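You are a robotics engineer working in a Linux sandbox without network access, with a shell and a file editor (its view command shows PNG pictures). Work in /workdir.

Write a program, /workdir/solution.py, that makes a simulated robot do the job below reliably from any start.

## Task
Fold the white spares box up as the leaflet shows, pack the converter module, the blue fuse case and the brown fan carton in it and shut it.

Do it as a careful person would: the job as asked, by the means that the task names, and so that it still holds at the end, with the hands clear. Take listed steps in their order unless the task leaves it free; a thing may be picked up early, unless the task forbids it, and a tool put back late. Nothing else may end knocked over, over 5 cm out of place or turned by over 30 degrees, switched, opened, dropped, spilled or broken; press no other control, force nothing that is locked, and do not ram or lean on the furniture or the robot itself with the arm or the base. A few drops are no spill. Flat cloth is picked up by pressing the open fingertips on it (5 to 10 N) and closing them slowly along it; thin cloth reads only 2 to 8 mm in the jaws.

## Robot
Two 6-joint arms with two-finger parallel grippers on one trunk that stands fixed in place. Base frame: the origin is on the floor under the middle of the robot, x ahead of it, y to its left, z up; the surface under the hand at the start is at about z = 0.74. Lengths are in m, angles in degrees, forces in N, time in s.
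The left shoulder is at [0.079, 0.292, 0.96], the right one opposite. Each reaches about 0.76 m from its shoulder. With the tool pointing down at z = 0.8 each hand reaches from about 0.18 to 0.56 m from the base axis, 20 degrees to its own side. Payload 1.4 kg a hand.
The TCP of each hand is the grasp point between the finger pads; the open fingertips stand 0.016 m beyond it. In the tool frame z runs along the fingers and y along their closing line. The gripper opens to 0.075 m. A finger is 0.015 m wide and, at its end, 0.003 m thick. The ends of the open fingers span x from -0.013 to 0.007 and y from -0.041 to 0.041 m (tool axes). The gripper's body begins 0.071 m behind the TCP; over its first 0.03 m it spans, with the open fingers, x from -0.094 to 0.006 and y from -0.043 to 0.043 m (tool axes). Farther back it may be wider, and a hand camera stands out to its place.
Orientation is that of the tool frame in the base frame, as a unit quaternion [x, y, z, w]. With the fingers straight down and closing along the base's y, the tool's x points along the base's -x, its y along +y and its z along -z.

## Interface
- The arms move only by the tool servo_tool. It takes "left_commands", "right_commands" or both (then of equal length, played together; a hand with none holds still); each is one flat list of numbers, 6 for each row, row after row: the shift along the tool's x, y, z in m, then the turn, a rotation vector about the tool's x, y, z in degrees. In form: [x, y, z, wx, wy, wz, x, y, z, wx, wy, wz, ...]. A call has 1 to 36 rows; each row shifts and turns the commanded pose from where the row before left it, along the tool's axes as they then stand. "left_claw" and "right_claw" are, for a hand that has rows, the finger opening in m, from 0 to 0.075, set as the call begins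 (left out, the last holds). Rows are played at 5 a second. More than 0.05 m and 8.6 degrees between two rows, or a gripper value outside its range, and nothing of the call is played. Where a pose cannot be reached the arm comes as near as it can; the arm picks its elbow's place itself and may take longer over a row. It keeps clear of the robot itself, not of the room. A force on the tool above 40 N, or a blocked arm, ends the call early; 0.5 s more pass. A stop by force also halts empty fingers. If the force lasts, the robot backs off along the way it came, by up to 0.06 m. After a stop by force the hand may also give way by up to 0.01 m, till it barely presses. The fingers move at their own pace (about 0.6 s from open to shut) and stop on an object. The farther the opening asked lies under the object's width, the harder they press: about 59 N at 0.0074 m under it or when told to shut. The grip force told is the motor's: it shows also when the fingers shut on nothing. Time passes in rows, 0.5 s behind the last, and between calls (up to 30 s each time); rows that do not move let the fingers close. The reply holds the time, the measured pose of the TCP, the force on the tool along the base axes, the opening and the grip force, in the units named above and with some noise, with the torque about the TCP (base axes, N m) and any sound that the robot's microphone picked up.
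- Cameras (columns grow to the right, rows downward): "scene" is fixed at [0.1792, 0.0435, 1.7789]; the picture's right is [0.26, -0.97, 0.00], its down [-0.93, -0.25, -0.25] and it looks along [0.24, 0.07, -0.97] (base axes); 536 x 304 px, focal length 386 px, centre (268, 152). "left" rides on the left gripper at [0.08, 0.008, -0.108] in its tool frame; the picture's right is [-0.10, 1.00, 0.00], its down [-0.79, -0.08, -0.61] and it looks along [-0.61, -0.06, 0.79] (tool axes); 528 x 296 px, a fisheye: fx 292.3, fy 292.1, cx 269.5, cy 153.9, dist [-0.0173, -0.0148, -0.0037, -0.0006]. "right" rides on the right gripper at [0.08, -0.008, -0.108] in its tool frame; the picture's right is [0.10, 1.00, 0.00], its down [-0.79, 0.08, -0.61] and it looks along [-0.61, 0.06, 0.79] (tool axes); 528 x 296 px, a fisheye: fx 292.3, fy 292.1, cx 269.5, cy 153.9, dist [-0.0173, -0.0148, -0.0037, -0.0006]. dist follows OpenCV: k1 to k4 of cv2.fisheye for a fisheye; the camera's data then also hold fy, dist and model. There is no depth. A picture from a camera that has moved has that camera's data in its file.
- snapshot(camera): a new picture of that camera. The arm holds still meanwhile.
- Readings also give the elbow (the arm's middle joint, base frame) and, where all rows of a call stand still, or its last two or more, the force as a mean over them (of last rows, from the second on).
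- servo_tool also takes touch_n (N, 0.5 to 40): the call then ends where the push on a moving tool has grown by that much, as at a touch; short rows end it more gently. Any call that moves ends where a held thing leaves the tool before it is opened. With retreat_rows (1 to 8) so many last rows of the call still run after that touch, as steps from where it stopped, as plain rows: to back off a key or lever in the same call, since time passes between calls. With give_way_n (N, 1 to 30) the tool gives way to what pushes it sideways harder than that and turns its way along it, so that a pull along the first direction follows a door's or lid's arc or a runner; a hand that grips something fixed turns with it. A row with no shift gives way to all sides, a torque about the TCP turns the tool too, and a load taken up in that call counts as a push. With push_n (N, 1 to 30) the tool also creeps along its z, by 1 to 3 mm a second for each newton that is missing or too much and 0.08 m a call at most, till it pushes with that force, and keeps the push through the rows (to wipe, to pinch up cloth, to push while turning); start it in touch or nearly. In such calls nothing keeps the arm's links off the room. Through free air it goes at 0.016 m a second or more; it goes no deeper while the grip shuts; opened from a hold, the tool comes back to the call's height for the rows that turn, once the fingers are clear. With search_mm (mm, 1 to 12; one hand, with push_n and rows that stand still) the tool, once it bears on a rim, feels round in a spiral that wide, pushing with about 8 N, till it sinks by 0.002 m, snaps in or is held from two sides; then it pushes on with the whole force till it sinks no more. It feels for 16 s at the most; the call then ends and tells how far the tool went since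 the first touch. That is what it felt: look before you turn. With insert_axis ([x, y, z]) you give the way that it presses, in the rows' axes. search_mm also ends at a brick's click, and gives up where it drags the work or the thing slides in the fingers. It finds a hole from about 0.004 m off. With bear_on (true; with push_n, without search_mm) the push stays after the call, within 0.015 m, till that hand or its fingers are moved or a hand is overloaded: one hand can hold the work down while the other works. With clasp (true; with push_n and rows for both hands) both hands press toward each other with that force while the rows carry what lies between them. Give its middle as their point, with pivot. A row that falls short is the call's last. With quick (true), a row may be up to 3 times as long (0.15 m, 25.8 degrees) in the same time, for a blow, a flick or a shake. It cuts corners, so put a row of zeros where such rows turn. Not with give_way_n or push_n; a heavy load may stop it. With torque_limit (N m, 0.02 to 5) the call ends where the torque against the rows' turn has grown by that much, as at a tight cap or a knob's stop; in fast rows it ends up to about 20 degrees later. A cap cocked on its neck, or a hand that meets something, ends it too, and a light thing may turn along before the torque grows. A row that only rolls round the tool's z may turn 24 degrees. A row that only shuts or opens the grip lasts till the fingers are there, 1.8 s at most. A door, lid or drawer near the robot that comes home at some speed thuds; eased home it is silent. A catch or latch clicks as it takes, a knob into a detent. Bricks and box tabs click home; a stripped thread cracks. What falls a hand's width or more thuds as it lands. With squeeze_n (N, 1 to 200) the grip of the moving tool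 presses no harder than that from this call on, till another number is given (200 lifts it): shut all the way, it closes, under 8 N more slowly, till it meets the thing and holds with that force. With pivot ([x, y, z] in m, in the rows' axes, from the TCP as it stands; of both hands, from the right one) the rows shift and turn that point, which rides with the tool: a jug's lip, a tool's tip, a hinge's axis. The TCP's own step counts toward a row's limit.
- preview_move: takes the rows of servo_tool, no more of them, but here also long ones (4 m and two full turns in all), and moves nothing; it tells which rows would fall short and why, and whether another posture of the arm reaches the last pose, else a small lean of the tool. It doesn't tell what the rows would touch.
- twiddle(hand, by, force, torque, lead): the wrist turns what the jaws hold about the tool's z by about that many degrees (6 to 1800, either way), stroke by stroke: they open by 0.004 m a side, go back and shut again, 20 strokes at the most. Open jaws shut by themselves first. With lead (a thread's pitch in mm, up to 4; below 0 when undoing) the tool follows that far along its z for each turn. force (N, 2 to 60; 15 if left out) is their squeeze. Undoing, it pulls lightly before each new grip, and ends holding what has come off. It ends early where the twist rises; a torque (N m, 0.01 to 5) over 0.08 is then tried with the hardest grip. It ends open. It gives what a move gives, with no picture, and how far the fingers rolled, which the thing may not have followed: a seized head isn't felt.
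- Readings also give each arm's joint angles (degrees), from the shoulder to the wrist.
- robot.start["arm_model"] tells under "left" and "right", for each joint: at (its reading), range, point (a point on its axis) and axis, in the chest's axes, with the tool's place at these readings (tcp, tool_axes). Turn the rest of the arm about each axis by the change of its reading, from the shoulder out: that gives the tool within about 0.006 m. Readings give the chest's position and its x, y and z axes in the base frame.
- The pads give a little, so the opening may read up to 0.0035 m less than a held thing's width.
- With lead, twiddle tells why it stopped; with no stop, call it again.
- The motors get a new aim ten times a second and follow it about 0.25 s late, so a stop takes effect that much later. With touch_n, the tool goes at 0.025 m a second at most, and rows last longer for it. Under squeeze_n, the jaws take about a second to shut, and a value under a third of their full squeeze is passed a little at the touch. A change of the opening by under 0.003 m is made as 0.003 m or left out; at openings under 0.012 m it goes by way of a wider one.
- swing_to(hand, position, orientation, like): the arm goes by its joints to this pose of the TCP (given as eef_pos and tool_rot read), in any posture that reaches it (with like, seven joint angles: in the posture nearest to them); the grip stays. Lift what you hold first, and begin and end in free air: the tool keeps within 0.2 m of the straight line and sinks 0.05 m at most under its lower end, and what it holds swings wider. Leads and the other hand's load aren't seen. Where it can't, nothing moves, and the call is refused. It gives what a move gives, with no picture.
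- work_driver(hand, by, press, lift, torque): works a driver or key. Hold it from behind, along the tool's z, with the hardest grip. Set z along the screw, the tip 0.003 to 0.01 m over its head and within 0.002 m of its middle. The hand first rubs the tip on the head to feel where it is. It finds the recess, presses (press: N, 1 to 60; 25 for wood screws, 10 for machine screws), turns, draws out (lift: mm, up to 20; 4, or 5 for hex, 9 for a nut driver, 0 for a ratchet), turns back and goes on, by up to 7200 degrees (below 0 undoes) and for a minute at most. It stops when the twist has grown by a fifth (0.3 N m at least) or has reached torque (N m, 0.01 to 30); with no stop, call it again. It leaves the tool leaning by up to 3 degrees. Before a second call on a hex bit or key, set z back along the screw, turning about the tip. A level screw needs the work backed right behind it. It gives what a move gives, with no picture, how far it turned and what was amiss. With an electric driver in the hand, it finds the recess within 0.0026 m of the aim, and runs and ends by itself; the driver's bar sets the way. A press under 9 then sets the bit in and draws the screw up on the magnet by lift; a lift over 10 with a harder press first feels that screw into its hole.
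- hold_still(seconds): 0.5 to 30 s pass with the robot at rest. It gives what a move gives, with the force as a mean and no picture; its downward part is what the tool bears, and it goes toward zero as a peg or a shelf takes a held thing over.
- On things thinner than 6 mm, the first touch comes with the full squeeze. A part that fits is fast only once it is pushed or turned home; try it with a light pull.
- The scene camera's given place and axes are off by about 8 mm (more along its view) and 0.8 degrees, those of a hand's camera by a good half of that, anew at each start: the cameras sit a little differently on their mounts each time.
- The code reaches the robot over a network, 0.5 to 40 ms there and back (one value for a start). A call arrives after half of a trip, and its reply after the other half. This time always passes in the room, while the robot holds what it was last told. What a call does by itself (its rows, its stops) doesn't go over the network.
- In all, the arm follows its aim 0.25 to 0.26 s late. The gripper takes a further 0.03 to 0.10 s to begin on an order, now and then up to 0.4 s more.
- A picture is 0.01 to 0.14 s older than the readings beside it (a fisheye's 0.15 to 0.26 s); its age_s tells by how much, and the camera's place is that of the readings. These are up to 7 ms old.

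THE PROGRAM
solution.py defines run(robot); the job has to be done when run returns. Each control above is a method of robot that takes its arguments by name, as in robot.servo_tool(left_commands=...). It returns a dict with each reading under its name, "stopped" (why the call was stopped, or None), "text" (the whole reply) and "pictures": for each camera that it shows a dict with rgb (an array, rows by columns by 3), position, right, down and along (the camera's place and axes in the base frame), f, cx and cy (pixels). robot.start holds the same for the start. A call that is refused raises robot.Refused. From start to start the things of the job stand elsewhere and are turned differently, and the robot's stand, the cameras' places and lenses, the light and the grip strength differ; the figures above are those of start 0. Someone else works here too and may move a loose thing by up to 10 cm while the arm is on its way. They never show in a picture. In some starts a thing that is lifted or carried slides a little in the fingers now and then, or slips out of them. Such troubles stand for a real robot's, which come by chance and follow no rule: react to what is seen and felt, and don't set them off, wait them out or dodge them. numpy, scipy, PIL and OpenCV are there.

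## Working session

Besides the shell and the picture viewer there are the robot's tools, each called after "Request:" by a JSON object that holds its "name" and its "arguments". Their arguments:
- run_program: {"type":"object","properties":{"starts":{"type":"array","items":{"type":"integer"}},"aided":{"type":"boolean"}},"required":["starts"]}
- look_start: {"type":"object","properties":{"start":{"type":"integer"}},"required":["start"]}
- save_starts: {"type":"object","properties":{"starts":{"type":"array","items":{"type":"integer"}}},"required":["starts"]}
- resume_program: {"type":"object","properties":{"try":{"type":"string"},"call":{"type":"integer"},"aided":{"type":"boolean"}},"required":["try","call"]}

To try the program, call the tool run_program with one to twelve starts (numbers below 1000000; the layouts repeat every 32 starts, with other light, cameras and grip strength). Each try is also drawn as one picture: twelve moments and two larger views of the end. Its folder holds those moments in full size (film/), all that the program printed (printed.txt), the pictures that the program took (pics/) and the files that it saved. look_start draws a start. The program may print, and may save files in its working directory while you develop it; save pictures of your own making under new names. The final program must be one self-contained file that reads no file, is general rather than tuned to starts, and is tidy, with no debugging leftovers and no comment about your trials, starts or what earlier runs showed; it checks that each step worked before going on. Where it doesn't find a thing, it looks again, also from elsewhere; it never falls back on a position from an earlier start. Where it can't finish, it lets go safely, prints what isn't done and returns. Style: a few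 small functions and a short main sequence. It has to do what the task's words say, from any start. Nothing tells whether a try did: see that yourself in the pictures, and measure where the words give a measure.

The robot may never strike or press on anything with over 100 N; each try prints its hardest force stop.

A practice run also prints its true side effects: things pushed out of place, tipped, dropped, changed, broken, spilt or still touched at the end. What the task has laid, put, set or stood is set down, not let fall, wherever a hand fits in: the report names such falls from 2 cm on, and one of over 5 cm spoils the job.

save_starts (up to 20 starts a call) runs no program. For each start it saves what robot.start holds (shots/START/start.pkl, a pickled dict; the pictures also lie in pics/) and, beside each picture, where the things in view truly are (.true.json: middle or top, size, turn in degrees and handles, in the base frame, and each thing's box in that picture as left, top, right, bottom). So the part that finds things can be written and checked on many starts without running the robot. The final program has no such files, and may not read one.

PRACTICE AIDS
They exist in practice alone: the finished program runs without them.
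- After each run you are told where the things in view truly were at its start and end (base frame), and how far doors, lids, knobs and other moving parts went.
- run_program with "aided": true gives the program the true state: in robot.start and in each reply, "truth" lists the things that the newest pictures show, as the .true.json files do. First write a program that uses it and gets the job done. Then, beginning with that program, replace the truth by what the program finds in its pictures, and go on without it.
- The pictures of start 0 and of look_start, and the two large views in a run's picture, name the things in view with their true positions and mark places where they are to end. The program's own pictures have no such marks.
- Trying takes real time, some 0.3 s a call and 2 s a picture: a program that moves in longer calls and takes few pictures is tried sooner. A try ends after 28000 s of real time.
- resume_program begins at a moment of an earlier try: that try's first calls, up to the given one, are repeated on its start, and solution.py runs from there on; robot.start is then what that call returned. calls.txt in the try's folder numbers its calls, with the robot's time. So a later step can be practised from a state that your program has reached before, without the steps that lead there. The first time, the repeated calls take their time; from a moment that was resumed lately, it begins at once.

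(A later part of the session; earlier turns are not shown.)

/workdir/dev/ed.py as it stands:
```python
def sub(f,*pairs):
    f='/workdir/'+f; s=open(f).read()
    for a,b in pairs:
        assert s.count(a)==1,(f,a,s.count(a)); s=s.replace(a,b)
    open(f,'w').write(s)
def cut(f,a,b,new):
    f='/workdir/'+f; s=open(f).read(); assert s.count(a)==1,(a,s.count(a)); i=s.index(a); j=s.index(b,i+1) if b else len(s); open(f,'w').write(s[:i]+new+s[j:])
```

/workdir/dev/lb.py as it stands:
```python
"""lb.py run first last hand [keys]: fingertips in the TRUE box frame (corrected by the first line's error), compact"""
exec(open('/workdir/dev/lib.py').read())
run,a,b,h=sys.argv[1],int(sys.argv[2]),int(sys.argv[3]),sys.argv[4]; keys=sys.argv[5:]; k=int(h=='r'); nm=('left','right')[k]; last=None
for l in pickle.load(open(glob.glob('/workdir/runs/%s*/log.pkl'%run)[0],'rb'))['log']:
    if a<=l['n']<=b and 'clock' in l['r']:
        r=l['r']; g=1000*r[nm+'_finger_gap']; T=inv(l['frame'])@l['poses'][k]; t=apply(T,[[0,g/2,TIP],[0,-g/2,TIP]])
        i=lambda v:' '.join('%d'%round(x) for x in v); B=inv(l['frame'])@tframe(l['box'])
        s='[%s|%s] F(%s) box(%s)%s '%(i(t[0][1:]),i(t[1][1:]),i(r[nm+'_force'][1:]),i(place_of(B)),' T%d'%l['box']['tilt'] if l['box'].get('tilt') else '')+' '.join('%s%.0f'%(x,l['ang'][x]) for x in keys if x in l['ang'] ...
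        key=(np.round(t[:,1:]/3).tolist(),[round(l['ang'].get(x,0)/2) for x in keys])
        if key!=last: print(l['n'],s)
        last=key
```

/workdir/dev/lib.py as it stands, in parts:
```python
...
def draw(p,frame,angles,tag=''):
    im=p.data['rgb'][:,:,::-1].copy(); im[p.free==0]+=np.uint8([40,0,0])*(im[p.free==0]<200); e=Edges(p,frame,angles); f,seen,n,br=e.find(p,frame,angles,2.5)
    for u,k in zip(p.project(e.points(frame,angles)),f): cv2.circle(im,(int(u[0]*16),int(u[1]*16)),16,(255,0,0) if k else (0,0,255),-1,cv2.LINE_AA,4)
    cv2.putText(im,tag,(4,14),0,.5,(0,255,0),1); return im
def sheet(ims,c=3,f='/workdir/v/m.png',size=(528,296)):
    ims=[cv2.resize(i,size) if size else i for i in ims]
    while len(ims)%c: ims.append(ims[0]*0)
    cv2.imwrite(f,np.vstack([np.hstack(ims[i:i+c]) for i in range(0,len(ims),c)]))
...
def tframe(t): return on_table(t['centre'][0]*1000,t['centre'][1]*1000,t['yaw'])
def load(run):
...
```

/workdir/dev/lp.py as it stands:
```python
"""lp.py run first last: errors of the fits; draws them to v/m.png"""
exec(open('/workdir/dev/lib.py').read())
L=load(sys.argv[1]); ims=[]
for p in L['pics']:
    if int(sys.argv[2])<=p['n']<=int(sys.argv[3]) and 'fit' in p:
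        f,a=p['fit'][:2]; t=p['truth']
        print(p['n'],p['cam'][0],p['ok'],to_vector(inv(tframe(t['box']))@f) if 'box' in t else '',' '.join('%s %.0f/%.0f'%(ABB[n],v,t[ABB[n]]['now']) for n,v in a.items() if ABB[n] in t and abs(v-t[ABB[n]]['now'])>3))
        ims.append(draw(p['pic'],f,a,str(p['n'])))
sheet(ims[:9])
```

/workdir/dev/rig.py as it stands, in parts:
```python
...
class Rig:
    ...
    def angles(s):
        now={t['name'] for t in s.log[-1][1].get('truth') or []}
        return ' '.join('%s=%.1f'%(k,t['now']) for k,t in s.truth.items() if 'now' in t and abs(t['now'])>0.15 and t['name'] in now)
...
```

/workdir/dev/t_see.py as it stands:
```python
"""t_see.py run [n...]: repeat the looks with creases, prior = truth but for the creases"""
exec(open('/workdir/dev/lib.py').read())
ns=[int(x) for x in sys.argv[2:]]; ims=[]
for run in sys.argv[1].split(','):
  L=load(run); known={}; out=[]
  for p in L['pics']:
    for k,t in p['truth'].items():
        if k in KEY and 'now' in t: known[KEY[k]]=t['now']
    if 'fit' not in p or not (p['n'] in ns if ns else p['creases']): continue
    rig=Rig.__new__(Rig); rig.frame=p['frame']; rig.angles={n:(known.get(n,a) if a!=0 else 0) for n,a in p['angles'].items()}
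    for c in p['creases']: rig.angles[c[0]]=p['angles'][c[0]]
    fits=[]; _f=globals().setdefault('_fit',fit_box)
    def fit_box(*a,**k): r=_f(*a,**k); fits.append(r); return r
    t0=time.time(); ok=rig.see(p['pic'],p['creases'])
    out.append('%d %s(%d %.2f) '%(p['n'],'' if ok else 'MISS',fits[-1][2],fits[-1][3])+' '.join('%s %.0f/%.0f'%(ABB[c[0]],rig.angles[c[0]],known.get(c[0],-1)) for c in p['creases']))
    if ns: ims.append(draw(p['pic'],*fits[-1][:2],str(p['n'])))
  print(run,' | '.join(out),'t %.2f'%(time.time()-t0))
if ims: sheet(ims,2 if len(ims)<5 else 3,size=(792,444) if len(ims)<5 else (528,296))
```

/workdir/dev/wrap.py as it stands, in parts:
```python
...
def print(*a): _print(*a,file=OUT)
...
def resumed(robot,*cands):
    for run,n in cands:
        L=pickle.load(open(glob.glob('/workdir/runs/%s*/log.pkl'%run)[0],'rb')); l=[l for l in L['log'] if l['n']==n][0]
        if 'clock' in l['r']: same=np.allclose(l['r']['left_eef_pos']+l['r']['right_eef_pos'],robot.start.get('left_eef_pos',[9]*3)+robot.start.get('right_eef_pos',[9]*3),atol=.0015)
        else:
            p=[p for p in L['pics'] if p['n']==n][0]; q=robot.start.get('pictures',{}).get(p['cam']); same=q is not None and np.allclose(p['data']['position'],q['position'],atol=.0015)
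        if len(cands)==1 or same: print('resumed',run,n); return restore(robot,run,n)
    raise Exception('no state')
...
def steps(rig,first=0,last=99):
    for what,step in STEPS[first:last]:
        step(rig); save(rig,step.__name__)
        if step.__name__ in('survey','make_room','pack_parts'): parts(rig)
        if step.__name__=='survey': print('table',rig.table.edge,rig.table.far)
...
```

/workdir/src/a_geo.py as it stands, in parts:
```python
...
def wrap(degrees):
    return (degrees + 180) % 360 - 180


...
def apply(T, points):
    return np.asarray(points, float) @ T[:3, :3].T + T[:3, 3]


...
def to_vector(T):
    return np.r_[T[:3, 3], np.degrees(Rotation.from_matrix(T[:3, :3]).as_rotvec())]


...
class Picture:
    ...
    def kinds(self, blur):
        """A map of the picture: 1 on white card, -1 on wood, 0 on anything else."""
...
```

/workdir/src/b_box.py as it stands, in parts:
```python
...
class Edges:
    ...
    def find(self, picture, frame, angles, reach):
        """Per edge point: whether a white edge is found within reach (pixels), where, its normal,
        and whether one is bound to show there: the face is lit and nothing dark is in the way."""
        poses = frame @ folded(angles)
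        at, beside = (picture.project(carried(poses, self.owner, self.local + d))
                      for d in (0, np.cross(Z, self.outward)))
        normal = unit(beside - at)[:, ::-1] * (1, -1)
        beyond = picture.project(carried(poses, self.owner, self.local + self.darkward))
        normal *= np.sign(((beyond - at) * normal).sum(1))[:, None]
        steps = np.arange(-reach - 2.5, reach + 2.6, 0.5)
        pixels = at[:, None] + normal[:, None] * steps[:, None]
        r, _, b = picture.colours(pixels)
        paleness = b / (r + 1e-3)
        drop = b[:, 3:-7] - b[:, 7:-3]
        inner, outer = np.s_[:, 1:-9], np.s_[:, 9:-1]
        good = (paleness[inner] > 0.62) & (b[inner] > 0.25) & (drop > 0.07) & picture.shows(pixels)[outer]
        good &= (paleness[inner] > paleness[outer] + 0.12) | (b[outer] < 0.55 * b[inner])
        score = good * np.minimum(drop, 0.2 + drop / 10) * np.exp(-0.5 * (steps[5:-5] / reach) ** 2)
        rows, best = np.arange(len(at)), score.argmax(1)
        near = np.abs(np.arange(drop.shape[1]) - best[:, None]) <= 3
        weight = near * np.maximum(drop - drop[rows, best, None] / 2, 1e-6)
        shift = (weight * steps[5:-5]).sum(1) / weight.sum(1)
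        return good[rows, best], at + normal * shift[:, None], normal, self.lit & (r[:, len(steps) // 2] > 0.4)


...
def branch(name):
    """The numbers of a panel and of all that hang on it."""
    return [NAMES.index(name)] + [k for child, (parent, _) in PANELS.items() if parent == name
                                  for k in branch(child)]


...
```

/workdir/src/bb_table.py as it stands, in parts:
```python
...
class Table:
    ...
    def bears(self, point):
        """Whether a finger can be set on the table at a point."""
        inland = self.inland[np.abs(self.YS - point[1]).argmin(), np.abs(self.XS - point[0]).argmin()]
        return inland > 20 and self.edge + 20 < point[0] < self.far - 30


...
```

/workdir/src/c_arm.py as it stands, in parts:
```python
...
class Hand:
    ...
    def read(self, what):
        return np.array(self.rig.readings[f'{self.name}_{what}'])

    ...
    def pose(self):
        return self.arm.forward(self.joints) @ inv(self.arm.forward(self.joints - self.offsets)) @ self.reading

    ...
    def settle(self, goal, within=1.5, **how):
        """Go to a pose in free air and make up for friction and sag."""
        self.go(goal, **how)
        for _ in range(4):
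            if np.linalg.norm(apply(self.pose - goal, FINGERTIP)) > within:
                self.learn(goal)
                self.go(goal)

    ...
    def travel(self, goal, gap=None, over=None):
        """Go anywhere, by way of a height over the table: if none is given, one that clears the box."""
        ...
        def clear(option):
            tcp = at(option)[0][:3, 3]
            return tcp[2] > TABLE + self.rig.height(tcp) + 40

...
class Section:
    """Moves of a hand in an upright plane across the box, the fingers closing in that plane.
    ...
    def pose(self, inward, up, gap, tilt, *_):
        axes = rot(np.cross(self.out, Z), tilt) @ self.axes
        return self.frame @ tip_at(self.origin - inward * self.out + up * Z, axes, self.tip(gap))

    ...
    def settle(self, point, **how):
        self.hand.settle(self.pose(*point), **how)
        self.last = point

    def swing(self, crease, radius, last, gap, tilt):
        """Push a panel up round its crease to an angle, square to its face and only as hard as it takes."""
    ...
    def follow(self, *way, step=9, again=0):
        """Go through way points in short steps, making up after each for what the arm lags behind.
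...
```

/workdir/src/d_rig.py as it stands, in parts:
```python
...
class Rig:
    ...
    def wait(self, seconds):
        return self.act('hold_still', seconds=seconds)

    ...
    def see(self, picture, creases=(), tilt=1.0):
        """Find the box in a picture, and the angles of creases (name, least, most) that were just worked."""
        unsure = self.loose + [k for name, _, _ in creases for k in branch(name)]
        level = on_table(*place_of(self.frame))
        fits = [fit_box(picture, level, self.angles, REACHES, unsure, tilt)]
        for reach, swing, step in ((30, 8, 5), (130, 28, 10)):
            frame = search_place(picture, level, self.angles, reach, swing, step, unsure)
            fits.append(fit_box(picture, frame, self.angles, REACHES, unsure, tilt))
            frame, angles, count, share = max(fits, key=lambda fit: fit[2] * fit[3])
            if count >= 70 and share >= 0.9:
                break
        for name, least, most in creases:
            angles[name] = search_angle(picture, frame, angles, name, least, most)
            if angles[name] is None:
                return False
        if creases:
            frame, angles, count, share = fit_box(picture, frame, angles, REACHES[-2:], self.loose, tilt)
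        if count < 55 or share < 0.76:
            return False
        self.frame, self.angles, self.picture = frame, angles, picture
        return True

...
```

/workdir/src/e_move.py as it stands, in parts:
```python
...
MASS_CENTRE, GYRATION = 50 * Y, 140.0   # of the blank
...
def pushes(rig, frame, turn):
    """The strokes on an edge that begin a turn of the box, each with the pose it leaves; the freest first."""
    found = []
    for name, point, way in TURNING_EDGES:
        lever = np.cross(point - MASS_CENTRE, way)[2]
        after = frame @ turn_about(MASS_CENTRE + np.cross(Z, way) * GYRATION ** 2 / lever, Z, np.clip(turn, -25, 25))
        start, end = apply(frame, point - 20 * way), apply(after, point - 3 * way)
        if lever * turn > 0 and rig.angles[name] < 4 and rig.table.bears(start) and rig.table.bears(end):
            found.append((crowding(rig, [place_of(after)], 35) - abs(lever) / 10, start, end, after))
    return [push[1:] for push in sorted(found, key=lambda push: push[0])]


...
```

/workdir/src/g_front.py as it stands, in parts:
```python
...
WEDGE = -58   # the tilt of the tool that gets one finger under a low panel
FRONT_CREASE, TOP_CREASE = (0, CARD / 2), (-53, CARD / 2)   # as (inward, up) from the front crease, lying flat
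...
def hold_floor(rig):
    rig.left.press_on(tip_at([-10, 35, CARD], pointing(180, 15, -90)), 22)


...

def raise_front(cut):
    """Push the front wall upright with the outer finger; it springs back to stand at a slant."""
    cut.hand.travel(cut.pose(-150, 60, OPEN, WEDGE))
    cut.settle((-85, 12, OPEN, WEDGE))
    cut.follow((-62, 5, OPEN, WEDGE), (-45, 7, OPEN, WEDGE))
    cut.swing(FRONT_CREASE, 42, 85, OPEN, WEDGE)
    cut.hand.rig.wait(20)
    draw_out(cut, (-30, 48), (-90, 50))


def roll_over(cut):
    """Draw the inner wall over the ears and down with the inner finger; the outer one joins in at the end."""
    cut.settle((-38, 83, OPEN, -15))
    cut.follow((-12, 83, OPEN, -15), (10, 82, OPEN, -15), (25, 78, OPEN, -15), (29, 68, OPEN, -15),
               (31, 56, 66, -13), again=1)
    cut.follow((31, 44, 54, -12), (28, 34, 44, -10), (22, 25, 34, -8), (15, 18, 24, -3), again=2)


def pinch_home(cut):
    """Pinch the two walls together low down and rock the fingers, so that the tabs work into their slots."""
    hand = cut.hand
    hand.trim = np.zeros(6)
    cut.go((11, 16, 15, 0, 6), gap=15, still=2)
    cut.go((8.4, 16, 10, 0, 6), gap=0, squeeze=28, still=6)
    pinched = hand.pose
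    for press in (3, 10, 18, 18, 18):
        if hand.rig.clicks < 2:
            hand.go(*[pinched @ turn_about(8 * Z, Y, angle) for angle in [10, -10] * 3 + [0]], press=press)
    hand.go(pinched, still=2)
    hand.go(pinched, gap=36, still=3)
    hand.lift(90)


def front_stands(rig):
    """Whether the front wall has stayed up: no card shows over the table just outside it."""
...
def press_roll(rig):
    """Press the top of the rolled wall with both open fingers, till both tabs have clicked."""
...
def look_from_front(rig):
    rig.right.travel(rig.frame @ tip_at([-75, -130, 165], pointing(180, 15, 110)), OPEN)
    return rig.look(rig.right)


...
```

View /workdir/v/m.png

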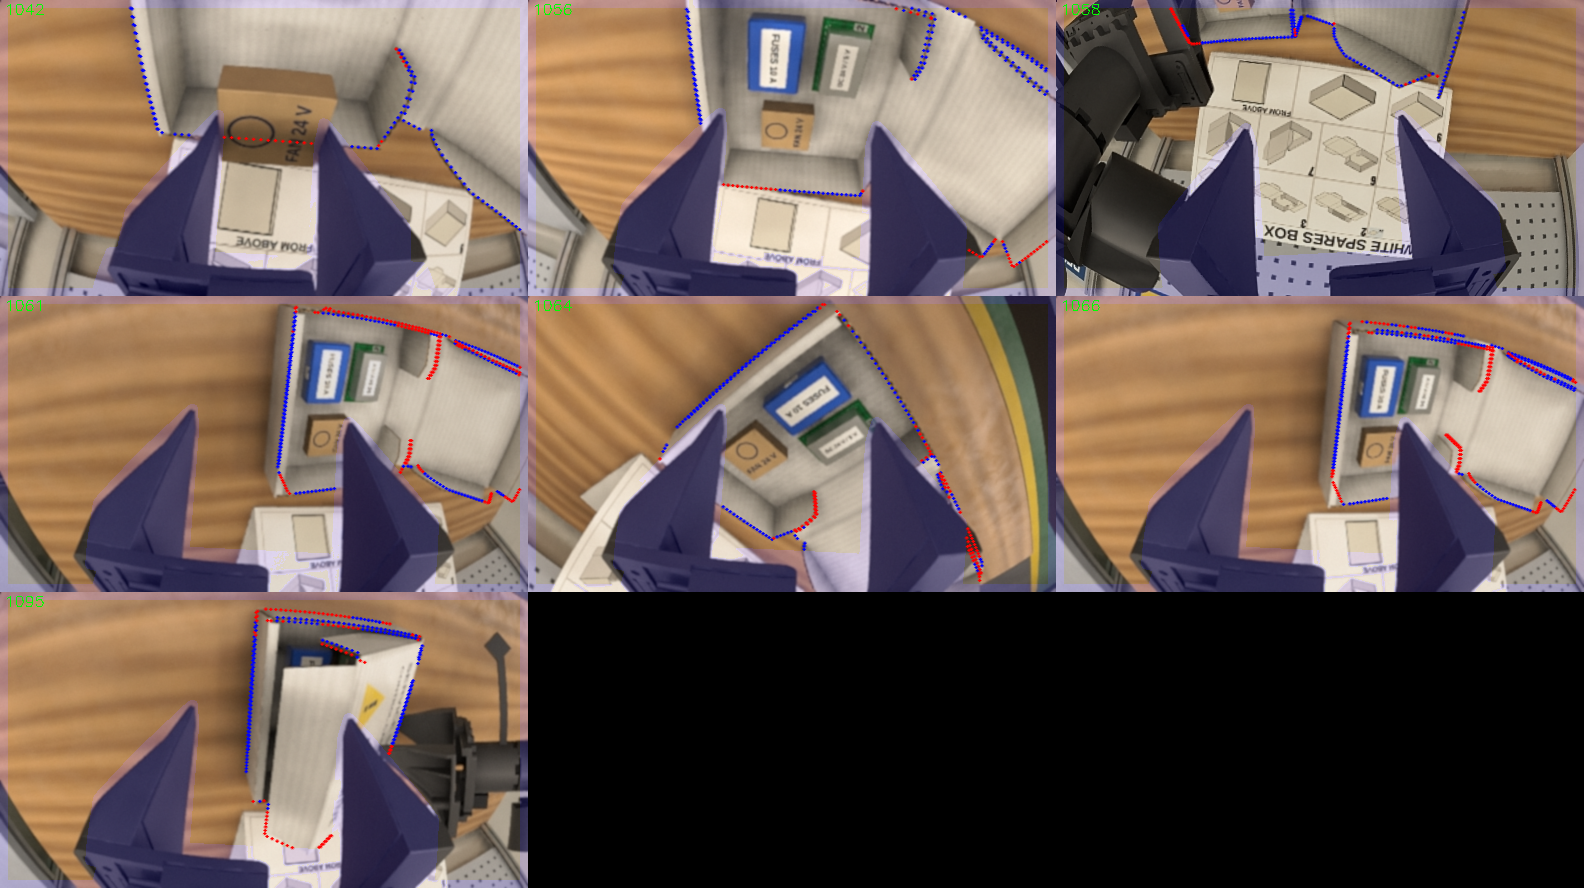

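```bash
cd /workdir && sed -i "s/'(w)'\*(w>18)/'(w)'*int(w>18)/" dev/t_see.py && FAST=1 OMP_NUM_THREADS=1 OPENBLAS_NUM_THREADS=1 python dev/t_see.py 099; python dev/lp.py 106_start23 1123 1131; python - <<'EOF'
exec(open('/workdir/dev/lib.py').read())
L=load('106_start23'); ims=[]
for p in L['pics']:
    if p['n'] in(1061,1125,1131):
        ims.append(cv2.resize(draw(p['pic'],*p['fit'][:2],str(p['n']))[:,100:],None,fx=1.2,fy=1.2)); k=p['pic'].kinds(1.0); ims.append(cv2.resize(np.dstack([(k*120+128).astype(np.uint8)]*3)[:,100:],None,fx=1.2,fy=1.2))
sheet(ims[::2]+ims[1::2],3,size=None)
EOF
```

```text
099_start0 n=70 0.43s 974r:[8 7 2 0] 1167r:MISS 1172r:MISS 1246r:MISS(w) 1248r:MISS(w) 1250r:[ 2  0 -3  1]lid53/66 1252r:MISS(w) 1254r:MISS(w) 1256r:[ 2  1 -2  1]lid53/66
099_start12 n=51 0.39s 870l:[0 2 0 0]wL26/19
099_start22 n=0 0.00s 
099_start28 n=56 0.41s 611r:MISS 613r:MISS 837l:[1 3 1 1]wL0/19 1108r:MISS 1113r:MISS
099_start6 n=77 0.45s 632l:MISS 637l:MISS 764l:[ 2 -1  2  0]wR0/14 1200r:MISS 1205r:MISS 1289r:MISS(w) 1291r:[  3   1 -14   0] 1295l:MISS 1300l:MISS 1303r:MISS 1308r:MISS 1379r:[  6  -3 -12   0] 1381r:MISS(w) 1383r:MISS(w) 1385r:[ 5 -3 -8  0]lid49/42 1390r:[ -3   5 -10   0] 1467r:[ 6 10  3  1] 1471r:[ 4 -3 -8  0]
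099_start7 n=23 0.35s 
1123 r False [16.1 -8.4 -1.5 -0.2 -0.1 -0.2] wt 90/84 iw 90/95 lid 90/38 fl 90/83
1125 r False [18.6 -3.1 -1.2 -1.2 -1.3 -0.8] wt 90/84 iw 90/95 bw 51/47 lid 50/38 fl 80/83
1127 r False [22.4  0.9  1.1 -0.5 -0.9 -0.4] wt 90/84 iw 90/95 bw 40/47 lid 46/38 fl 76/83 ebL 82/86
1129 r False [17.  -6.6 -0.6 -0.6  0.1 -0.2] wt 90/84 iw 90/95 lid 50/38 fl 80/83
1131 r False [16.3 -3.4 -2.  -1.2 -0.9 -0.4] wt 90/84 iw 90/95 bw 39/47 lid 45/38 fl 79/83
```

View /workdir/v/m.png

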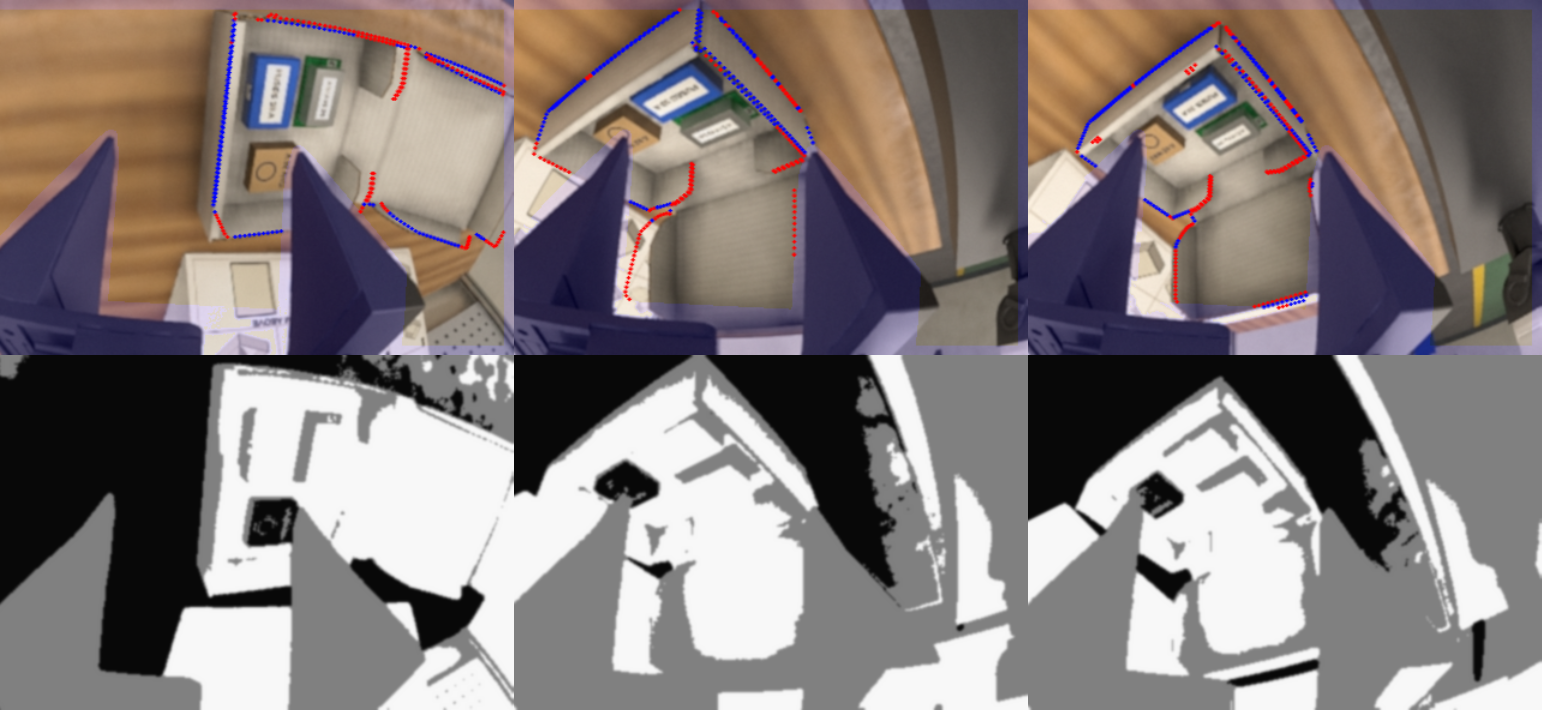

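```bash
cd /workdir && cp -r src /tmp/src_106 && cat > /tmp/e1.py <<'EOF'
exec(open('/workdir/dev/ed.py').read())
sub('src/b_box.py',("""        drop = b[:, 3:-7] - b[:, 7:-3]
""","""        whiteness = b + 0.6 * np.minimum(paleness, 0.85)
        drop = whiteness[:, 3:-7] - whiteness[:, 7:-3]
"""),("(drop > 0.07)","(drop > 0.1)"),
("""        good &= (paleness[inner] > paleness[outer] + 0.12) | (b[outer] < 0.55 * b[inner])
        score = good * np.minimum(drop, 0.2 + drop / 10) * np.exp(-0.5 * (steps[5:-5] / reach) ** 2)
""","""        tinted = paleness[inner] > paleness[outer] + 0.12
        good &= tinted | (b[outer] < 0.55 * b[inner])
        score = good * np.minimum(drop, 0.1 + 0.1 * tinted + drop / 10) * np.exp(-0.5 * (steps[5:-5] / reach) ** 2)
"""))
EOF
python /tmp/e1.py; time FAST=1 OMP_NUM_THREADS=1 OPENBLAS_NUM_THREADS=1 python dev/t_see.py 106 099
```

```text
106_start18 n=56 0.39s 
106_start20 n=14 0.47s 739l:[ 0  5 20  1]
106_start22 n=0 0.00s 
106_start23 n=59 0.44s 1119r:[ 4  2 -8 -1] 1121r:MISS(w) 1123r:MISS(w) 1125r:MISS 1127r:MISS 1129r:MISS 1131r:[ 2  1 -1  0]bw40/47lid46/38
106_start7 n=0 0.00s 
106_start9 n=52 0.38s 670l:[ 0 -2  3  0]wR0/11
099_start0 n=70 0.46s 974r:[8 7 2 0] 1167r:MISS 1248r:[ -7   4 -12   1] 1250r:[ 1  0 -2  1]lid53/66 1252r:[13  2 -3  1]bw67/36 1254r:MISS(w) 1256r:[ 1  0 -1  1]lid53/66
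099_start12 n=51 0.44s 1053l:[0 1 1 0]fl98/89
099_start22 n=0 0.00s 
099_start28 n=56 0.42s 611r:[52 38 14 -4] 613r:MISS 837l:[1 4 2 1]wL0/19
099_start6 n=77 0.46s 632l:MISS 637l:MISS 764l:[ 2 -1  3  0]wR0/14 1124r:[ 0  0 -5  0]bw22/30 1291r:[ 2 -2 -9  0] 1293r:[ 3 -2 -8  0] 1295l:MISS 1300l:MISS 1379r:[  6  -4 -11   0] 1381r:MISS(w) 1383r:MISS(w) 1385r:[ 4 -3 -7  0]lid49/42 1390r:[  0   5 -10   0] 1467r:[ 4 11  4  1] 1469r:[  3  -1 -12   0]
099_start7 n=23 0.36s 
real	1m46.549s
user	3m27.675s
sys	0m1.102s
```

```bash
cd /workdir && cat > dev/t_one.py <<'EOF'
"""t_one.py run:n,n ...: redo fits and draw"""
exec(open('/workdir/dev/lib.py').read())
_fit=fit_box; FITS=[]
def fit_box(*a,**k):
    r=_fit(*a,**k); FITS.append(r); return r
ims=[]
for arg in sys.argv[1:]:
    run,ns=arg.split(':'); L=load(run); st=pickle.load(open(sorted(glob.glob('/workdir/runs/%s*/state_*.pkl'%run))[0],'rb'))
    for p in L['pics']:
        if str(p['n']) in ns.split(','):
            rig=Rig.__new__(Rig); rig.frame,rig.angles,rig.loose=p['frame'],dict(p['angles']),p.get('loose',[]); p['pic'].far=st['table']['far']; FITS.clear()
            ok=rig.see(p['pic'],p.get('creases',())); f,a=(rig.frame,rig.angles) if ok else max(FITS,key=lambda f:f[2]*f[3])[:2]; t=p['truth']
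            print(run,p['n'],ok,[(x[2],round(float(x[3]),2)) for x in FITS],to_vector(inv(tframe(t['box']))@f),' '.join('%s %.0f/%.0f'%(ABB[n],v,t[ABB[n]]['now']) for n,v in a.items() if ABB[n] in t and v is not None and abs(v-t[ABB[n]]['now'])>3),[l['by'] for l in L['log'] if l['n']==p['n']][0][-5:-1])
            ims.append(draw(p['pic'],f,{k:v or 0 for k,v in a.items()},str(p['n'])))
sheet(ims)
EOF
python dev/t_one.py 099_start28:611,613 099_start0:974,1167 099_start6:632 106_start9:670
```

```text
099_start28 611 True [(6, 0.11), (21, 0.29), (103, 0.77)] [41.9 32.5 14.2  2.2 -1.4 -4. ] iw 5/13 ebR 79/82 ['steps', 'fold_front', 'roll_front', 'look']
099_start28 613 False [(11, 0.14), (23, 0.19), (36, 0.52)] [-69.  -76.7  -7.3  -0.1  -0.6 -12.2] iw 5/13 efR 79/84 ['fold_front', 'roll_front', 'look', 'inspect']
099_start0 974 True [(110, 0.99), (111, 0.99)] [-8.4  1.6  2.1 -0.1 -0.  -0.9] bw 24/27 lid 13/9 ['pack_parts', 'pack', 'put_in', 'look']
099_start0 1167 False [(49, 0.89), (51, 0.89), (0, 0.0)] [-20.4  -9.4   0.6   0.5  -0.2  -1.4]  ['g', 'swing_lid_over', 'hover', 'look']
099_start6 632 False [(47, 1.0), (47, 1.0), (5, 0.22)] [-15.7   4.9  -0.   -0.1   0.1   0.3] wt 58/46 iw 5/20 ['roll_front', 'hold_floor', 'press_on', 'look']
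106_start9 670 True [(82, 0.96), (82, 0.96), (107, 0.96)] [-0.7 -4.8  3.2 -0.3  0.4  0.4] wR 0/11 ['steps', 'crease_lid', 'fold_up', 'review']
```

View /workdir/v/m.png

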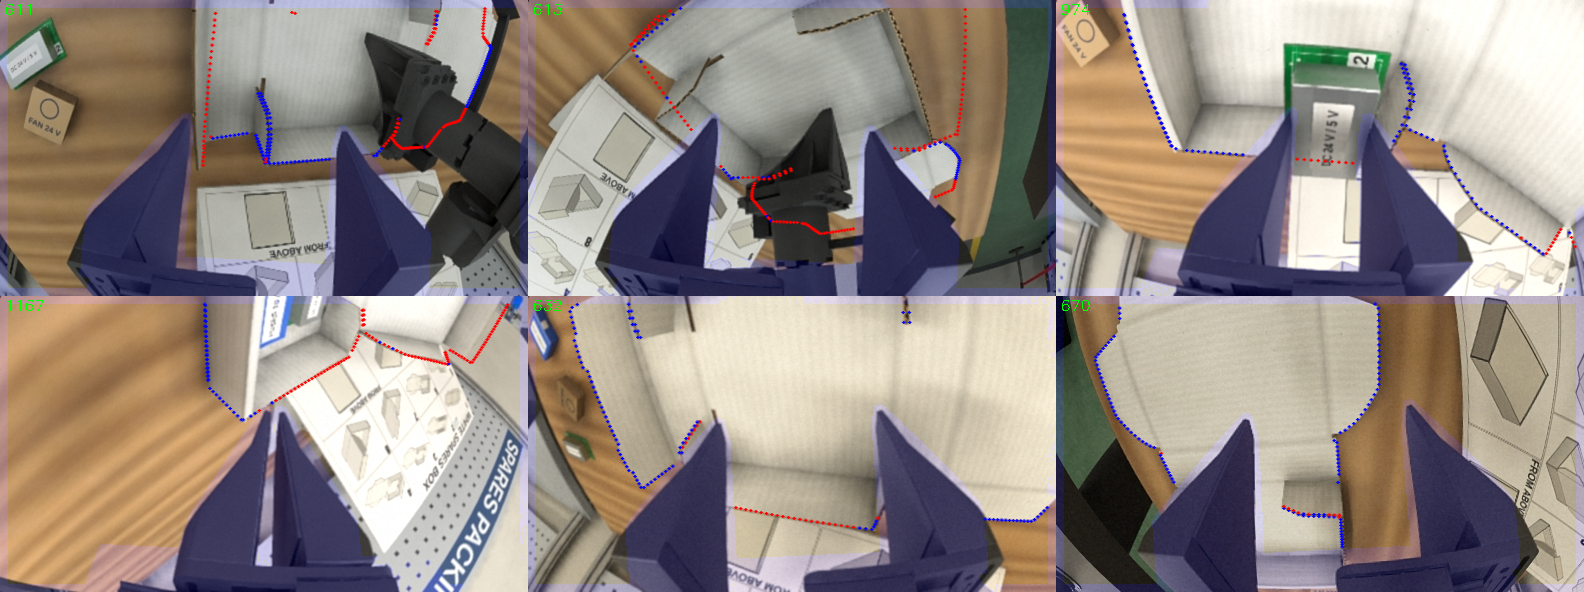

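```bash
cd /workdir && cat > /tmp/e1.py <<'EOF'
exec(open('/workdir/dev/ed.py').read())
sub('src/d_rig.py',("""        if count < 55 or share < 0.76:
""","""        if count < 55 or share < (0.76 if np.linalg.norm((frame - level)[:2, 3]) < 30 else 0.82):
"""))
sub('src/e_move.py',("""        if lever * turn > 0 and rig.angles[name] < 4 and rig.table.bears(start) and rig.table.bears(end):
""","""        safe = apply(after, MASS_CENTRE)[0] > rig.table.edge + 55 and rig.table.bears(start) and rig.table.bears(end)
        if safe and lever * turn > 0 and rig.angles[name] < 4:
"""))
cut('src/g_front.py','def raise_front(cut)','def pinch_home','''def raise_front(cut):
    """Push the front wall upright with the outer finger."""
    cut.hand.travel(cut.pose(-150, 60, OPEN, WEDGE))
    cut.settle((-85, 12, OPEN, WEDGE))
    cut.follow((-62, 5, OPEN, WEDGE), (-45, 7, OPEN, WEDGE))
    cut.swing(FRONT_CREASE, 42, 85, OPEN, WEDGE)
    cut.hand.rig.wait(20)


def roll_over(cut):
    """While the outer finger keeps the wall upright, the inner one turns the inner wall over the ears and down."""
    cut.follow((-3, 43, 60, -47), (-3, 42, 48, -36), (-3, 40, 44, -22), (-3, 33, 37, -10), (-3, 24, 26, -6),
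               (-3, 17, 18, -3), again=1)


''')
EOF
python /tmp/e1.py; grep -n "self.last" src/c_arm.py; cat > solution.py <<'EOF'
exec(open('/workdir/dev/wrap.py').read())
def main(robot):
    rig=resumed(robot,('106_start20',562))
    rig.loose = branch('front')
    hold_floor(rig)
    look_from_front(rig)
    outer, inner = (Section(rig.right, (-10, -81.5), -90, 180, 20, finger) for finger in ('outer', 'inner'))
    rig.clicks = 0
    raise_front(outer)
    roll_over(outer)
    pinch_home(inner)
    if front_stands(rig): press_roll(rig)
    front_stands(rig)
EOF
```

```text
277:        self.corner, self.last = 6.5 * np.sign(lean), None
289:        self.frame, self.last = self.hand.rig.look(self.hand), point
299:        self.last = way[-1][:4]
304:        self.last = point
327:            start, end = np.array(self.last), np.array(point)
```

Request:
{"name": "resume_program", "arguments": {"try": "106_start20", "call": 562, "aided": true}}

```text
start 20: the program ran to its end; ended at 1351 s after 90 calls; force stops 2, the hardest at 40 N; side effects: none; picture: runs/107_start20/film.png
truly, at the start (base frame, m): white spares box middle [0.401, 0.126, 0.741], turned 11.0 degrees; converter module middle [0.404, -0.147, 0.749], turned 41.0 degrees; white spares box inside top [0.401, 0.127, 0.743], turned 11.0 degrees; blue fuse case middle [0.27, -0.117, 0.749], turned -165.0 degrees; brown fan carton middle [0.331, -0.285, 0.749], turned 92.0 degrees; white spares box left side middle [0.275, 0.101, 0.741], turned to 0.0 degrees (shut 90.0, open 0.0); white spares box left front ear middle [0.296, -0.004, 0.741], turned to -0.0 degrees (shut 90.0, open 0.0); white spares box left back ear middle [0.255, 0.207, 0.741], turned to 0.0 degrees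 (shut 90.0, open 0.0); white spares box front wall middle [0.422, 0.019, 0.741], turned to -0.0 degrees (shut 90.0, open 0.0); white spares box back wall middle [0.381, 0.232, 0.741], turned to -0.0 degrees (shut 90.0, open 0.0); white spares box wall top middle [0.427, -0.01, 0.741], turned to -0.0 degrees (shut 90.0, open 0.0); white spares box inner wall middle [0.433, -0.039, 0.741], turned to -0.0 degrees (shut 90.0, open 0.0); white spares box right side middle [0.527, 0.15, 0.741], turned to 0.0 degrees (shut 90.0, open 0.0); white spares box left lid wing middle [0.245, 0.314, 0.741], turned to 0.0 degrees (shut 90.0, open 0.0); white spares box lid middle [0.361, 0.333, 0.741], turned to 0.0 degrees (shut 90.0, open 0.0); white spares box right front ear middle [0.547, 0.044, 0.741], turned to -0.0 degrees (shut 90.0, open 0.0)
truly, at the end (base frame, m): white spares box middle [0.396, 0.18, 0.742], turned -1.0 degrees; converter module middle [0.404, -0.147, 0.749], turned 41.0 degrees; white spares box inside top [0.396, 0.182, 0.743], turned -1.0 degrees; blue fuse case middle [0.27, -0.117, 0.749], turned -165.0 degrees; brown fan carton middle [0.331, -0.285, 0.749], turned 92.0 degrees; white spares box left side middle [0.294, 0.183, 0.768], turned to 89.3 degrees (shut 90.0, open 0.0); white spares box left back ear middle [0.325, 0.263, 0.768], turned to 83.4 degrees (shut 90.0, open 0.0); white spares box wall top middle [0.394, 0.102, 0.794], turned to 91.0 degrees (shut 90.0, open 0.0); white spares box inner wall middle [0.394, 0.106, 0.768], turned to 88.3 degrees (shut 90.0, open 0.0); white spares box front wall middle [0.394, 0.098, 0.768], turned to 89.5 degrees (shut 90.0, open 0.0); white spares box back wall middle [0.398, 0.288, 0.741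], turned to -0.0 degrees (shut 90.0, open 0.0); white spares box right back ear middle [0.47, 0.26, 0.768], turned to 83.2 degrees (shut 90.0, open 0.0); white spares box right side middle [0.497, 0.178, 0.768], turned to 89.3 degrees (shut 90.0, open 0.0); white spares box left lid wing middle [0.283, 0.397, 0.742], turned to 0.2 degrees (shut 90.0, open 0.0); white spares box lid middle [0.4, 0.391, 0.741], turned to 0.0 degrees (shut 90.0, open 0.0); white spares box right lid wing middle [0.518, 0.392, 0.742], turned to 0.2 degrees (shut 90.0, open 0.0)
truly, parts that move: white spares box left side turns from 90 (shut) to 0 (open) degrees: 0 at the start, 0 to 137.2 on the way, 89.3 at the end; white spares box left front ear turns from 90 (shut) to 0 (open) degrees: -0 at the start, -5.3 to 139.9 on the way, 89.6 at the end; white spares box left back ear turns from 90 (shut) to 0 (open) degrees: 0 at the start, -5.3 to 141.3 on the way, 83.4 at the end; white spares box front wall turns from 90 (shut) to 0 (open) degrees: -0 at the start, -2.7 to 91.5 on the way, 89.5 at the end; white spares box back wall turns from 90 (shut) to 0 (open) degrees: -0 at the start, -0.7 to 0.7 on the way, -0 at the end; white spares box wall top turns from 90 (shut) to 0 (open) degrees: -0 at the start, -0.1 to 106.5 on the way, 91 at the end; white spares box inner wall turns from 90 (shut) to 0 (open) degrees: -0 at the start, -0.2 to 108.9 on the way, 88.3 at the end; white spares box right side turns from 90 (shut) to 0 (open) degrees: 0 at the start, 0 to 136.7 on the way, 89.3 at the end
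```

```bash
cd /workdir; cut -c1-160 runs/107*/out.txt; python dev/lb.py 107 598 660 r fw wt iw sL efL efR | cut -c1-150
```

```text
resumed 106_start20 562
## 606 raise_front t=1271 real 904 iw 8 efL 92 wt 58 fw 85 ebL 84 sL 80 ebR 83 sR 81 efR 92
622 STOP stopped in row 1 (right hand): the held thing left the tool ['follow:807', 'go:776', 'play:639']
623 STOP stopped in row 1 (right hand): the held thing left the tool ['play:639', 'act:848', 'play:639']
## 626 roll_over t=1292 real 930 iw 85 efL 90 wt 82 fw 89 ebL 84 sL 89 ebR 83 sR 89 efR 90
631 HEARD click, click
## 634 pinch_home t=1312 real 957 iw 99 efL 90 wt 80 fw 90 ebL 83 sL 89 ebR 83 sR 89 efR 90
## 641 front_stands=True t=1324 real 965 iw 99 efL 90 wt 80 fw 90 ebL 83 sL 89 ebR 83 sR 89 efR 90
## 650 press_roll t=1348 real 982 iw 88 efL 90 wt 91 fw 90 ebL 83 sL 89 ebR 83 sR 89 efR 90
## 652 front_stands=True t=1351 real 985 iw 88 efL 90 wt 91 fw 90 ebL 83 sL 89 ebR 83 sR 89 efR 90
598 [-65 99|-105 35] F(-4 -1) box(-7 -4 0) fw54 wt58 iw8 sL82 efL83 efR84
599 [-62 101|-103 37] F(-4 -2) box(-7 -4 0) fw58 wt58 iw8 sL82 efL83 efR84
600 [-58 104|-98 40] F(-4 -1) box(-7 -4 0) fw65 wt58 iw8 sL81 efL84 efR84
601 [-56 104|-96 41] F(-4 0) box(-7 -4 0) fw70 wt58 iw8 sL81 efL85 efR85
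602 [-51 106|-91 42] F(-4 -1) box(-7 -4 0) fw77 wt58 iw8 sL80 efL87 efR87
603 [-47 106|-88 43] F(-4 1) box(-7 -4 0) fw82 wt58 iw8 sL80 efL88 efR88
604 [-47 107|-88 43] F(-5 0) box(-7 -4 0) fw82 wt58 iw8 sL80 efL88 efR88
605 [-46 106|-86 43] F(-5 0) box(-7 -4 0) fw84 wt58 iw8 sL80 efL91 efR91
606 [-45 107|-85 43] F(-4 -1) box(-7 -4 0) fw85 wt58 iw8 sL80 efL92 efR92
607 [-43 96|-84 42] F(-3 -1) box(-7 -4 0) fw87 wt57 iw8 sL81 efL96 efR95
608 [-43 87|-84 43] F(-3 0) box(-7 -4 0) fw86 wt56 iw8 sL81 efL94 efR94
610 [-45 81|-85 45] F(0 -1) box(-7 -4 0) fw85 wt58 iw10 sL81 efL92 efR92
611 [-45 78|-84 49] F(-5 0) box(-7 -4 0) fw87 wt58 iw10 sL82 efL94 efR94
612 [-45 78|-84 50] F(-3 2) box(-7 -4 0) fw87 wt58 iw10 sL82 efL94 efR94
613 [-42 74|-81 49] F(-2 2) box(-7 -4 0) fw91 wt58 iw10 sL82 efL100 efR100
614 [-40 70|-80 49] F(-3 2) box(-7 -4 0) fw92 wt59 iw14 sL83 efL102 efR101
615 [-40 68|-81 50] F(-6 4) box(-7 -4 0) fw92 wt59 iw18 sL83 efL102 efR102
616 [-39 66|-81 49] F(-6 6) box(-7 -4 0) fw92 wt60 iw20 sL83 efL102 efR102
617 [-41 62|-81 49] F(-5 6) box(-7 -4 0) fw91 wt61 iw24 sL84 efL102 efR102
618 [-43 60|-81 49] F(-6 9) box(-7 -4 0) fw91 wt62 iw27 sL84 efL102 efR102
619 [-44 57|-81 49] F(-6 12) box(-7 -4 0) fw91 wt60 iw35 sL85 efL101 efR101
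620 [-44 56|-81 49] F(-6 15) box(-7 -4 0) fw91 wt61 iw36 sL85 efL101 efR101
621 [-49 53|-82 48] F(-5 18) box(-7 -4 0) fw91 wt58 iw44 sL86 efL100 efR100
622 [-52 12|-85 8] F(-2 -2) box(-6 -5 0) fw88 wt88 iw66 sL90 efL89 efR89
623 [-58 9|-83 6] F(0 0) box(-7 -5 -1) fw89 wt92 iw70 sL90 efL90 efR90
624 [-59 6|-84 4] F(-2 4) box(-7 -5 -1) fw89 wt92 iw70 sL90 efL90 efR90
625 [-62 6|-83 5] F(-3 4) box(-7 -5 -1) fw89 wt82 iw85 sL89 efL90 efR90
626 [-66 6|-86 5] F(0 1) box(-8 -7 -1) fw89 wt82 iw85 sL89 efL90 efR90
627 [-72 6|-88 6] F(1 1) box(-12 -10 -1) fw89 wt73 iw99 sL89 efL90 efR90
628 [-78 6|-86 6] F(-1 2) box(-13 -9 -1) fw90 wt71 iw109 sL88 efL90 efR90
629 [-79 6|-88 7] F(-6 4) box(-8 -10 -1) fw90 wt75 iw106 sL89 efL90 efR90
630 [-79 5|-88 5] F(-3 9) box(-7 -9 -1) fw90 wt78 iw103 sL89 efL90 efR90
631 [-81 4|-90 4] F(-1 16) box(-7 -9 -1) fw90 wt80 iw100 sL89 efL90 efR90
632 [-77 7|-86 7] F(0 0) box(-7 -8 -1) fw90 wt80 iw100 sL89 efL90 efR90
633 [-65 6|-101 7] F(0 0) box(-6 -3 -1) fw90 wt80 iw99 sL89 efL90 efR90
634 [-67 90|-102 91] F(-4 1) box(-6 -3 -1) fw90 wt80 iw99 sL89 efL90 efR90
635 [-613 243|-671 243] F(-1 -1) box(-6 -3 -1) fw90 wt80 iw99 sL89 efL90 efR90
636 [-613 243|-670 243] F(1 -3) box(-6 -3 -1) fw90 wt80 iw99 sL89 efL90 efR90
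642 [-615 243|-673 244] F(1 0) box(-5 -1 0) fw90 wt80 iw99 sL89 efL90 efR90
648 [-614 243|-672 243] F(1 -1) box(-5 -2 0) fw90 wt88 iw92 sL89 efL90 efR90
649 [-614 243|-673 244] F(0 0) box(-4 -2 0) fw90 wt91 iw88 sL89 efL90 efR90
```

```bash
cd /workdir && cat > /tmp/e1.py <<'EOF'
exec(open('/workdir/dev/ed.py').read())
sub('src/g_front.py',("""    cut.follow((-3, 43, 60, -47), (-3, 42, 48, -36), (-3, 40, 44, -22), (-3, 33, 37, -10), (-3, 24, 26, -6),
               (-3, 17, 18, -3), again=1)
""","""    cut.follow((-6, 40, 65, -45), (-6, 35, 57, -32), (-6, 30, 51, -19), (-5, 25, 42, -8), step=12)
    cut.follow((-4, 20, 30, -4), (-3, 17, 18, -3), again=2)
"""))
EOF
python /tmp/e1.py; sed -i 's/(-10, -81.5), -90, 180, 20, finger/(-10, -81.5+OFF), -90, 180, 20, finger/; 1a OFF=0' solution.py; sed -i '/front_stands/d' solution.py; cat solution.py | head -3
```

```text
exec(open('/workdir/dev/wrap.py').read())
OFF=0
def main(robot):
```

Request:
{"name": "resume_program", "arguments": {"try": "106_start20", "call": 562, "aided": true}}

```text
start 20: the program ran to its end; ended at 1303 s after 63 calls; force stops 0; side effects: sp box is still touched; picture: runs/108_start20/film.png
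truly, at the start (base frame, m): white spares box middle [0.401, 0.126, 0.741], turned 11.0 degrees; converter module middle [0.404, -0.147, 0.749], turned 41.0 degrees; white spares box inside top [0.401, 0.127, 0.743], turned 11.0 degrees; blue fuse case middle [0.27, -0.117, 0.749], turned -165.0 degrees; brown fan carton middle [0.331, -0.285, 0.749], turned 92.0 degrees; white spares box left side middle [0.275, 0.101, 0.741], turned to 0.0 degrees (shut 90.0, open 0.0); white spares box left front ear middle [0.296, -0.004, 0.741], turned to -0.0 degrees (shut 90.0, open 0.0); white spares box left back ear middle [0.255, 0.207, 0.741], turned to 0.0 degrees (shut 90.0, open 0.0); white spares box front wall middle [0.422, 0.019, 0.741], turned to -0.0 degrees (shut 90.0, open 0.0); white spares box back wall middle [0.381, 0.232, 0.741], turned to -0.0 degrees (shut 90.0, open 0.0); white spares box wall top middle [0.427, -0.01, 0.741], turned to -0.0 degrees (shut 90.0, open 0.0); white spares box inner wall middle [0.433, -0.039, 0.741], turned to -0.0 degrees (shut 90.0, open 0.0); white spares box right side middle [0.527, 0.15, 0.741], turned to 0.0 degrees (shut 90.0, open 0.0); white spares box left lid wing middle [0.245, 0.314, 0.741], turned to 0.0 degrees (shut 90.0, open 0.0); white spares box lid middle [0.361, 0.333, 0.741], turned to 0.0 degrees (shut 90.0, open 0.0); white spares box right front ear middle [0.547, 0.044, 0.741], turned to -0.0 degrees (shut 90.0, open 0.0)
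truly, at the end (base frame, m): white spares box middle [0.394, 0.178, 0.741], turned -1.0 degrees; converter module middle [0.404, -0.147, 0.749], turned 41.0 degrees; white spares box inside top [0.394, 0.18, 0.743], turned -1.0 degrees; blue fuse case middle [0.27, -0.117, 0.749], turned -165.0 degrees; brown fan carton middle [0.331, -0.285, 0.749], turned 92.0 degrees; white spares box wall top middle [0.393, 0.1, 0.795], turned to 80.1 degrees (shut 90.0, open 0.0); white spares box back wall middle [0.396, 0.286, 0.741], turned to 0.1 degrees (shut 90.0, open 0.0); white spares box left back ear middle [0.323, 0.261, 0.769], turned to 83.7 degrees (shut 90.0, open 0.0); white spares box inner wall middle [0.393, 0.103, 0.77], turned to 99.0 degrees (shut 90.0, open 0.0); white spares box front wall middle [0.393, 0.096, 0.768], turned to 89.5 degrees (shut 90.0, open 0.0); white spares box right back ear middle [0.469, 0.258, 0.769], turned to 83.4 degrees (shut 90.0, open 0.0); white spares box left front ear middle [0.32, 0.101, 0.769], turned to 89.6 degrees (shut 90.0, open 0.0); white spares box left side middle [0.292, 0.18, 0.768], turned to 88.8 degrees (shut 90.0, open 0.0); white spares box right front ear middle [0.466, 0.099, 0.769], turned to 89.6 degrees (shut 90.0, open 0.0); white spares box right side middle [0.496, 0.176, 0.768], turned to 88.8 degrees (shut 90.0, open 0.0); white spares box lid middle [0.398, 0.389, 0.742], turned to -0.1 degrees (shut 90.0, open 0.0)
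truly, parts that move: white spares box left side turns from 90 (shut) to 0 (open) degrees: 0 at the start, 0 to 90.1 on the way, 88.8 at the end; white spares box left front ear turns from 90 (shut) to 0 (open) degrees: -0 at the start, -0 to 103.4 on the way, 89.6 at the end; white spares box left back ear turns from 90 (shut) to 0 (open) degrees: 0 at the start, 0 to 83.7 on the way, 83.7 at the end; white spares box front wall turns from 90 (shut) to 0 (open) degrees: -0 at the start, -0 to 91.6 on the way, 89.5 at the end; white spares box back wall turns from 90 (shut) to 0 (open) degrees: -0 at the start, -0.1 to 1 on the way, 0.1 at the end; white spares box wall top turns from 90 (shut) to 0 (open) degrees: -0 at the start, -0 to 97 on the way, 80.1 at the end; white spares box inner wall turns from 90 (shut) to 0 (open) degrees: -0 at the start, -0 to 109.3 on the way, 99 at the end; white spares box right side turns from 90 (shut) to 0 (open) degrees: 0 at the start, 0 to 90.1 on the way, 88.8 at the end
```

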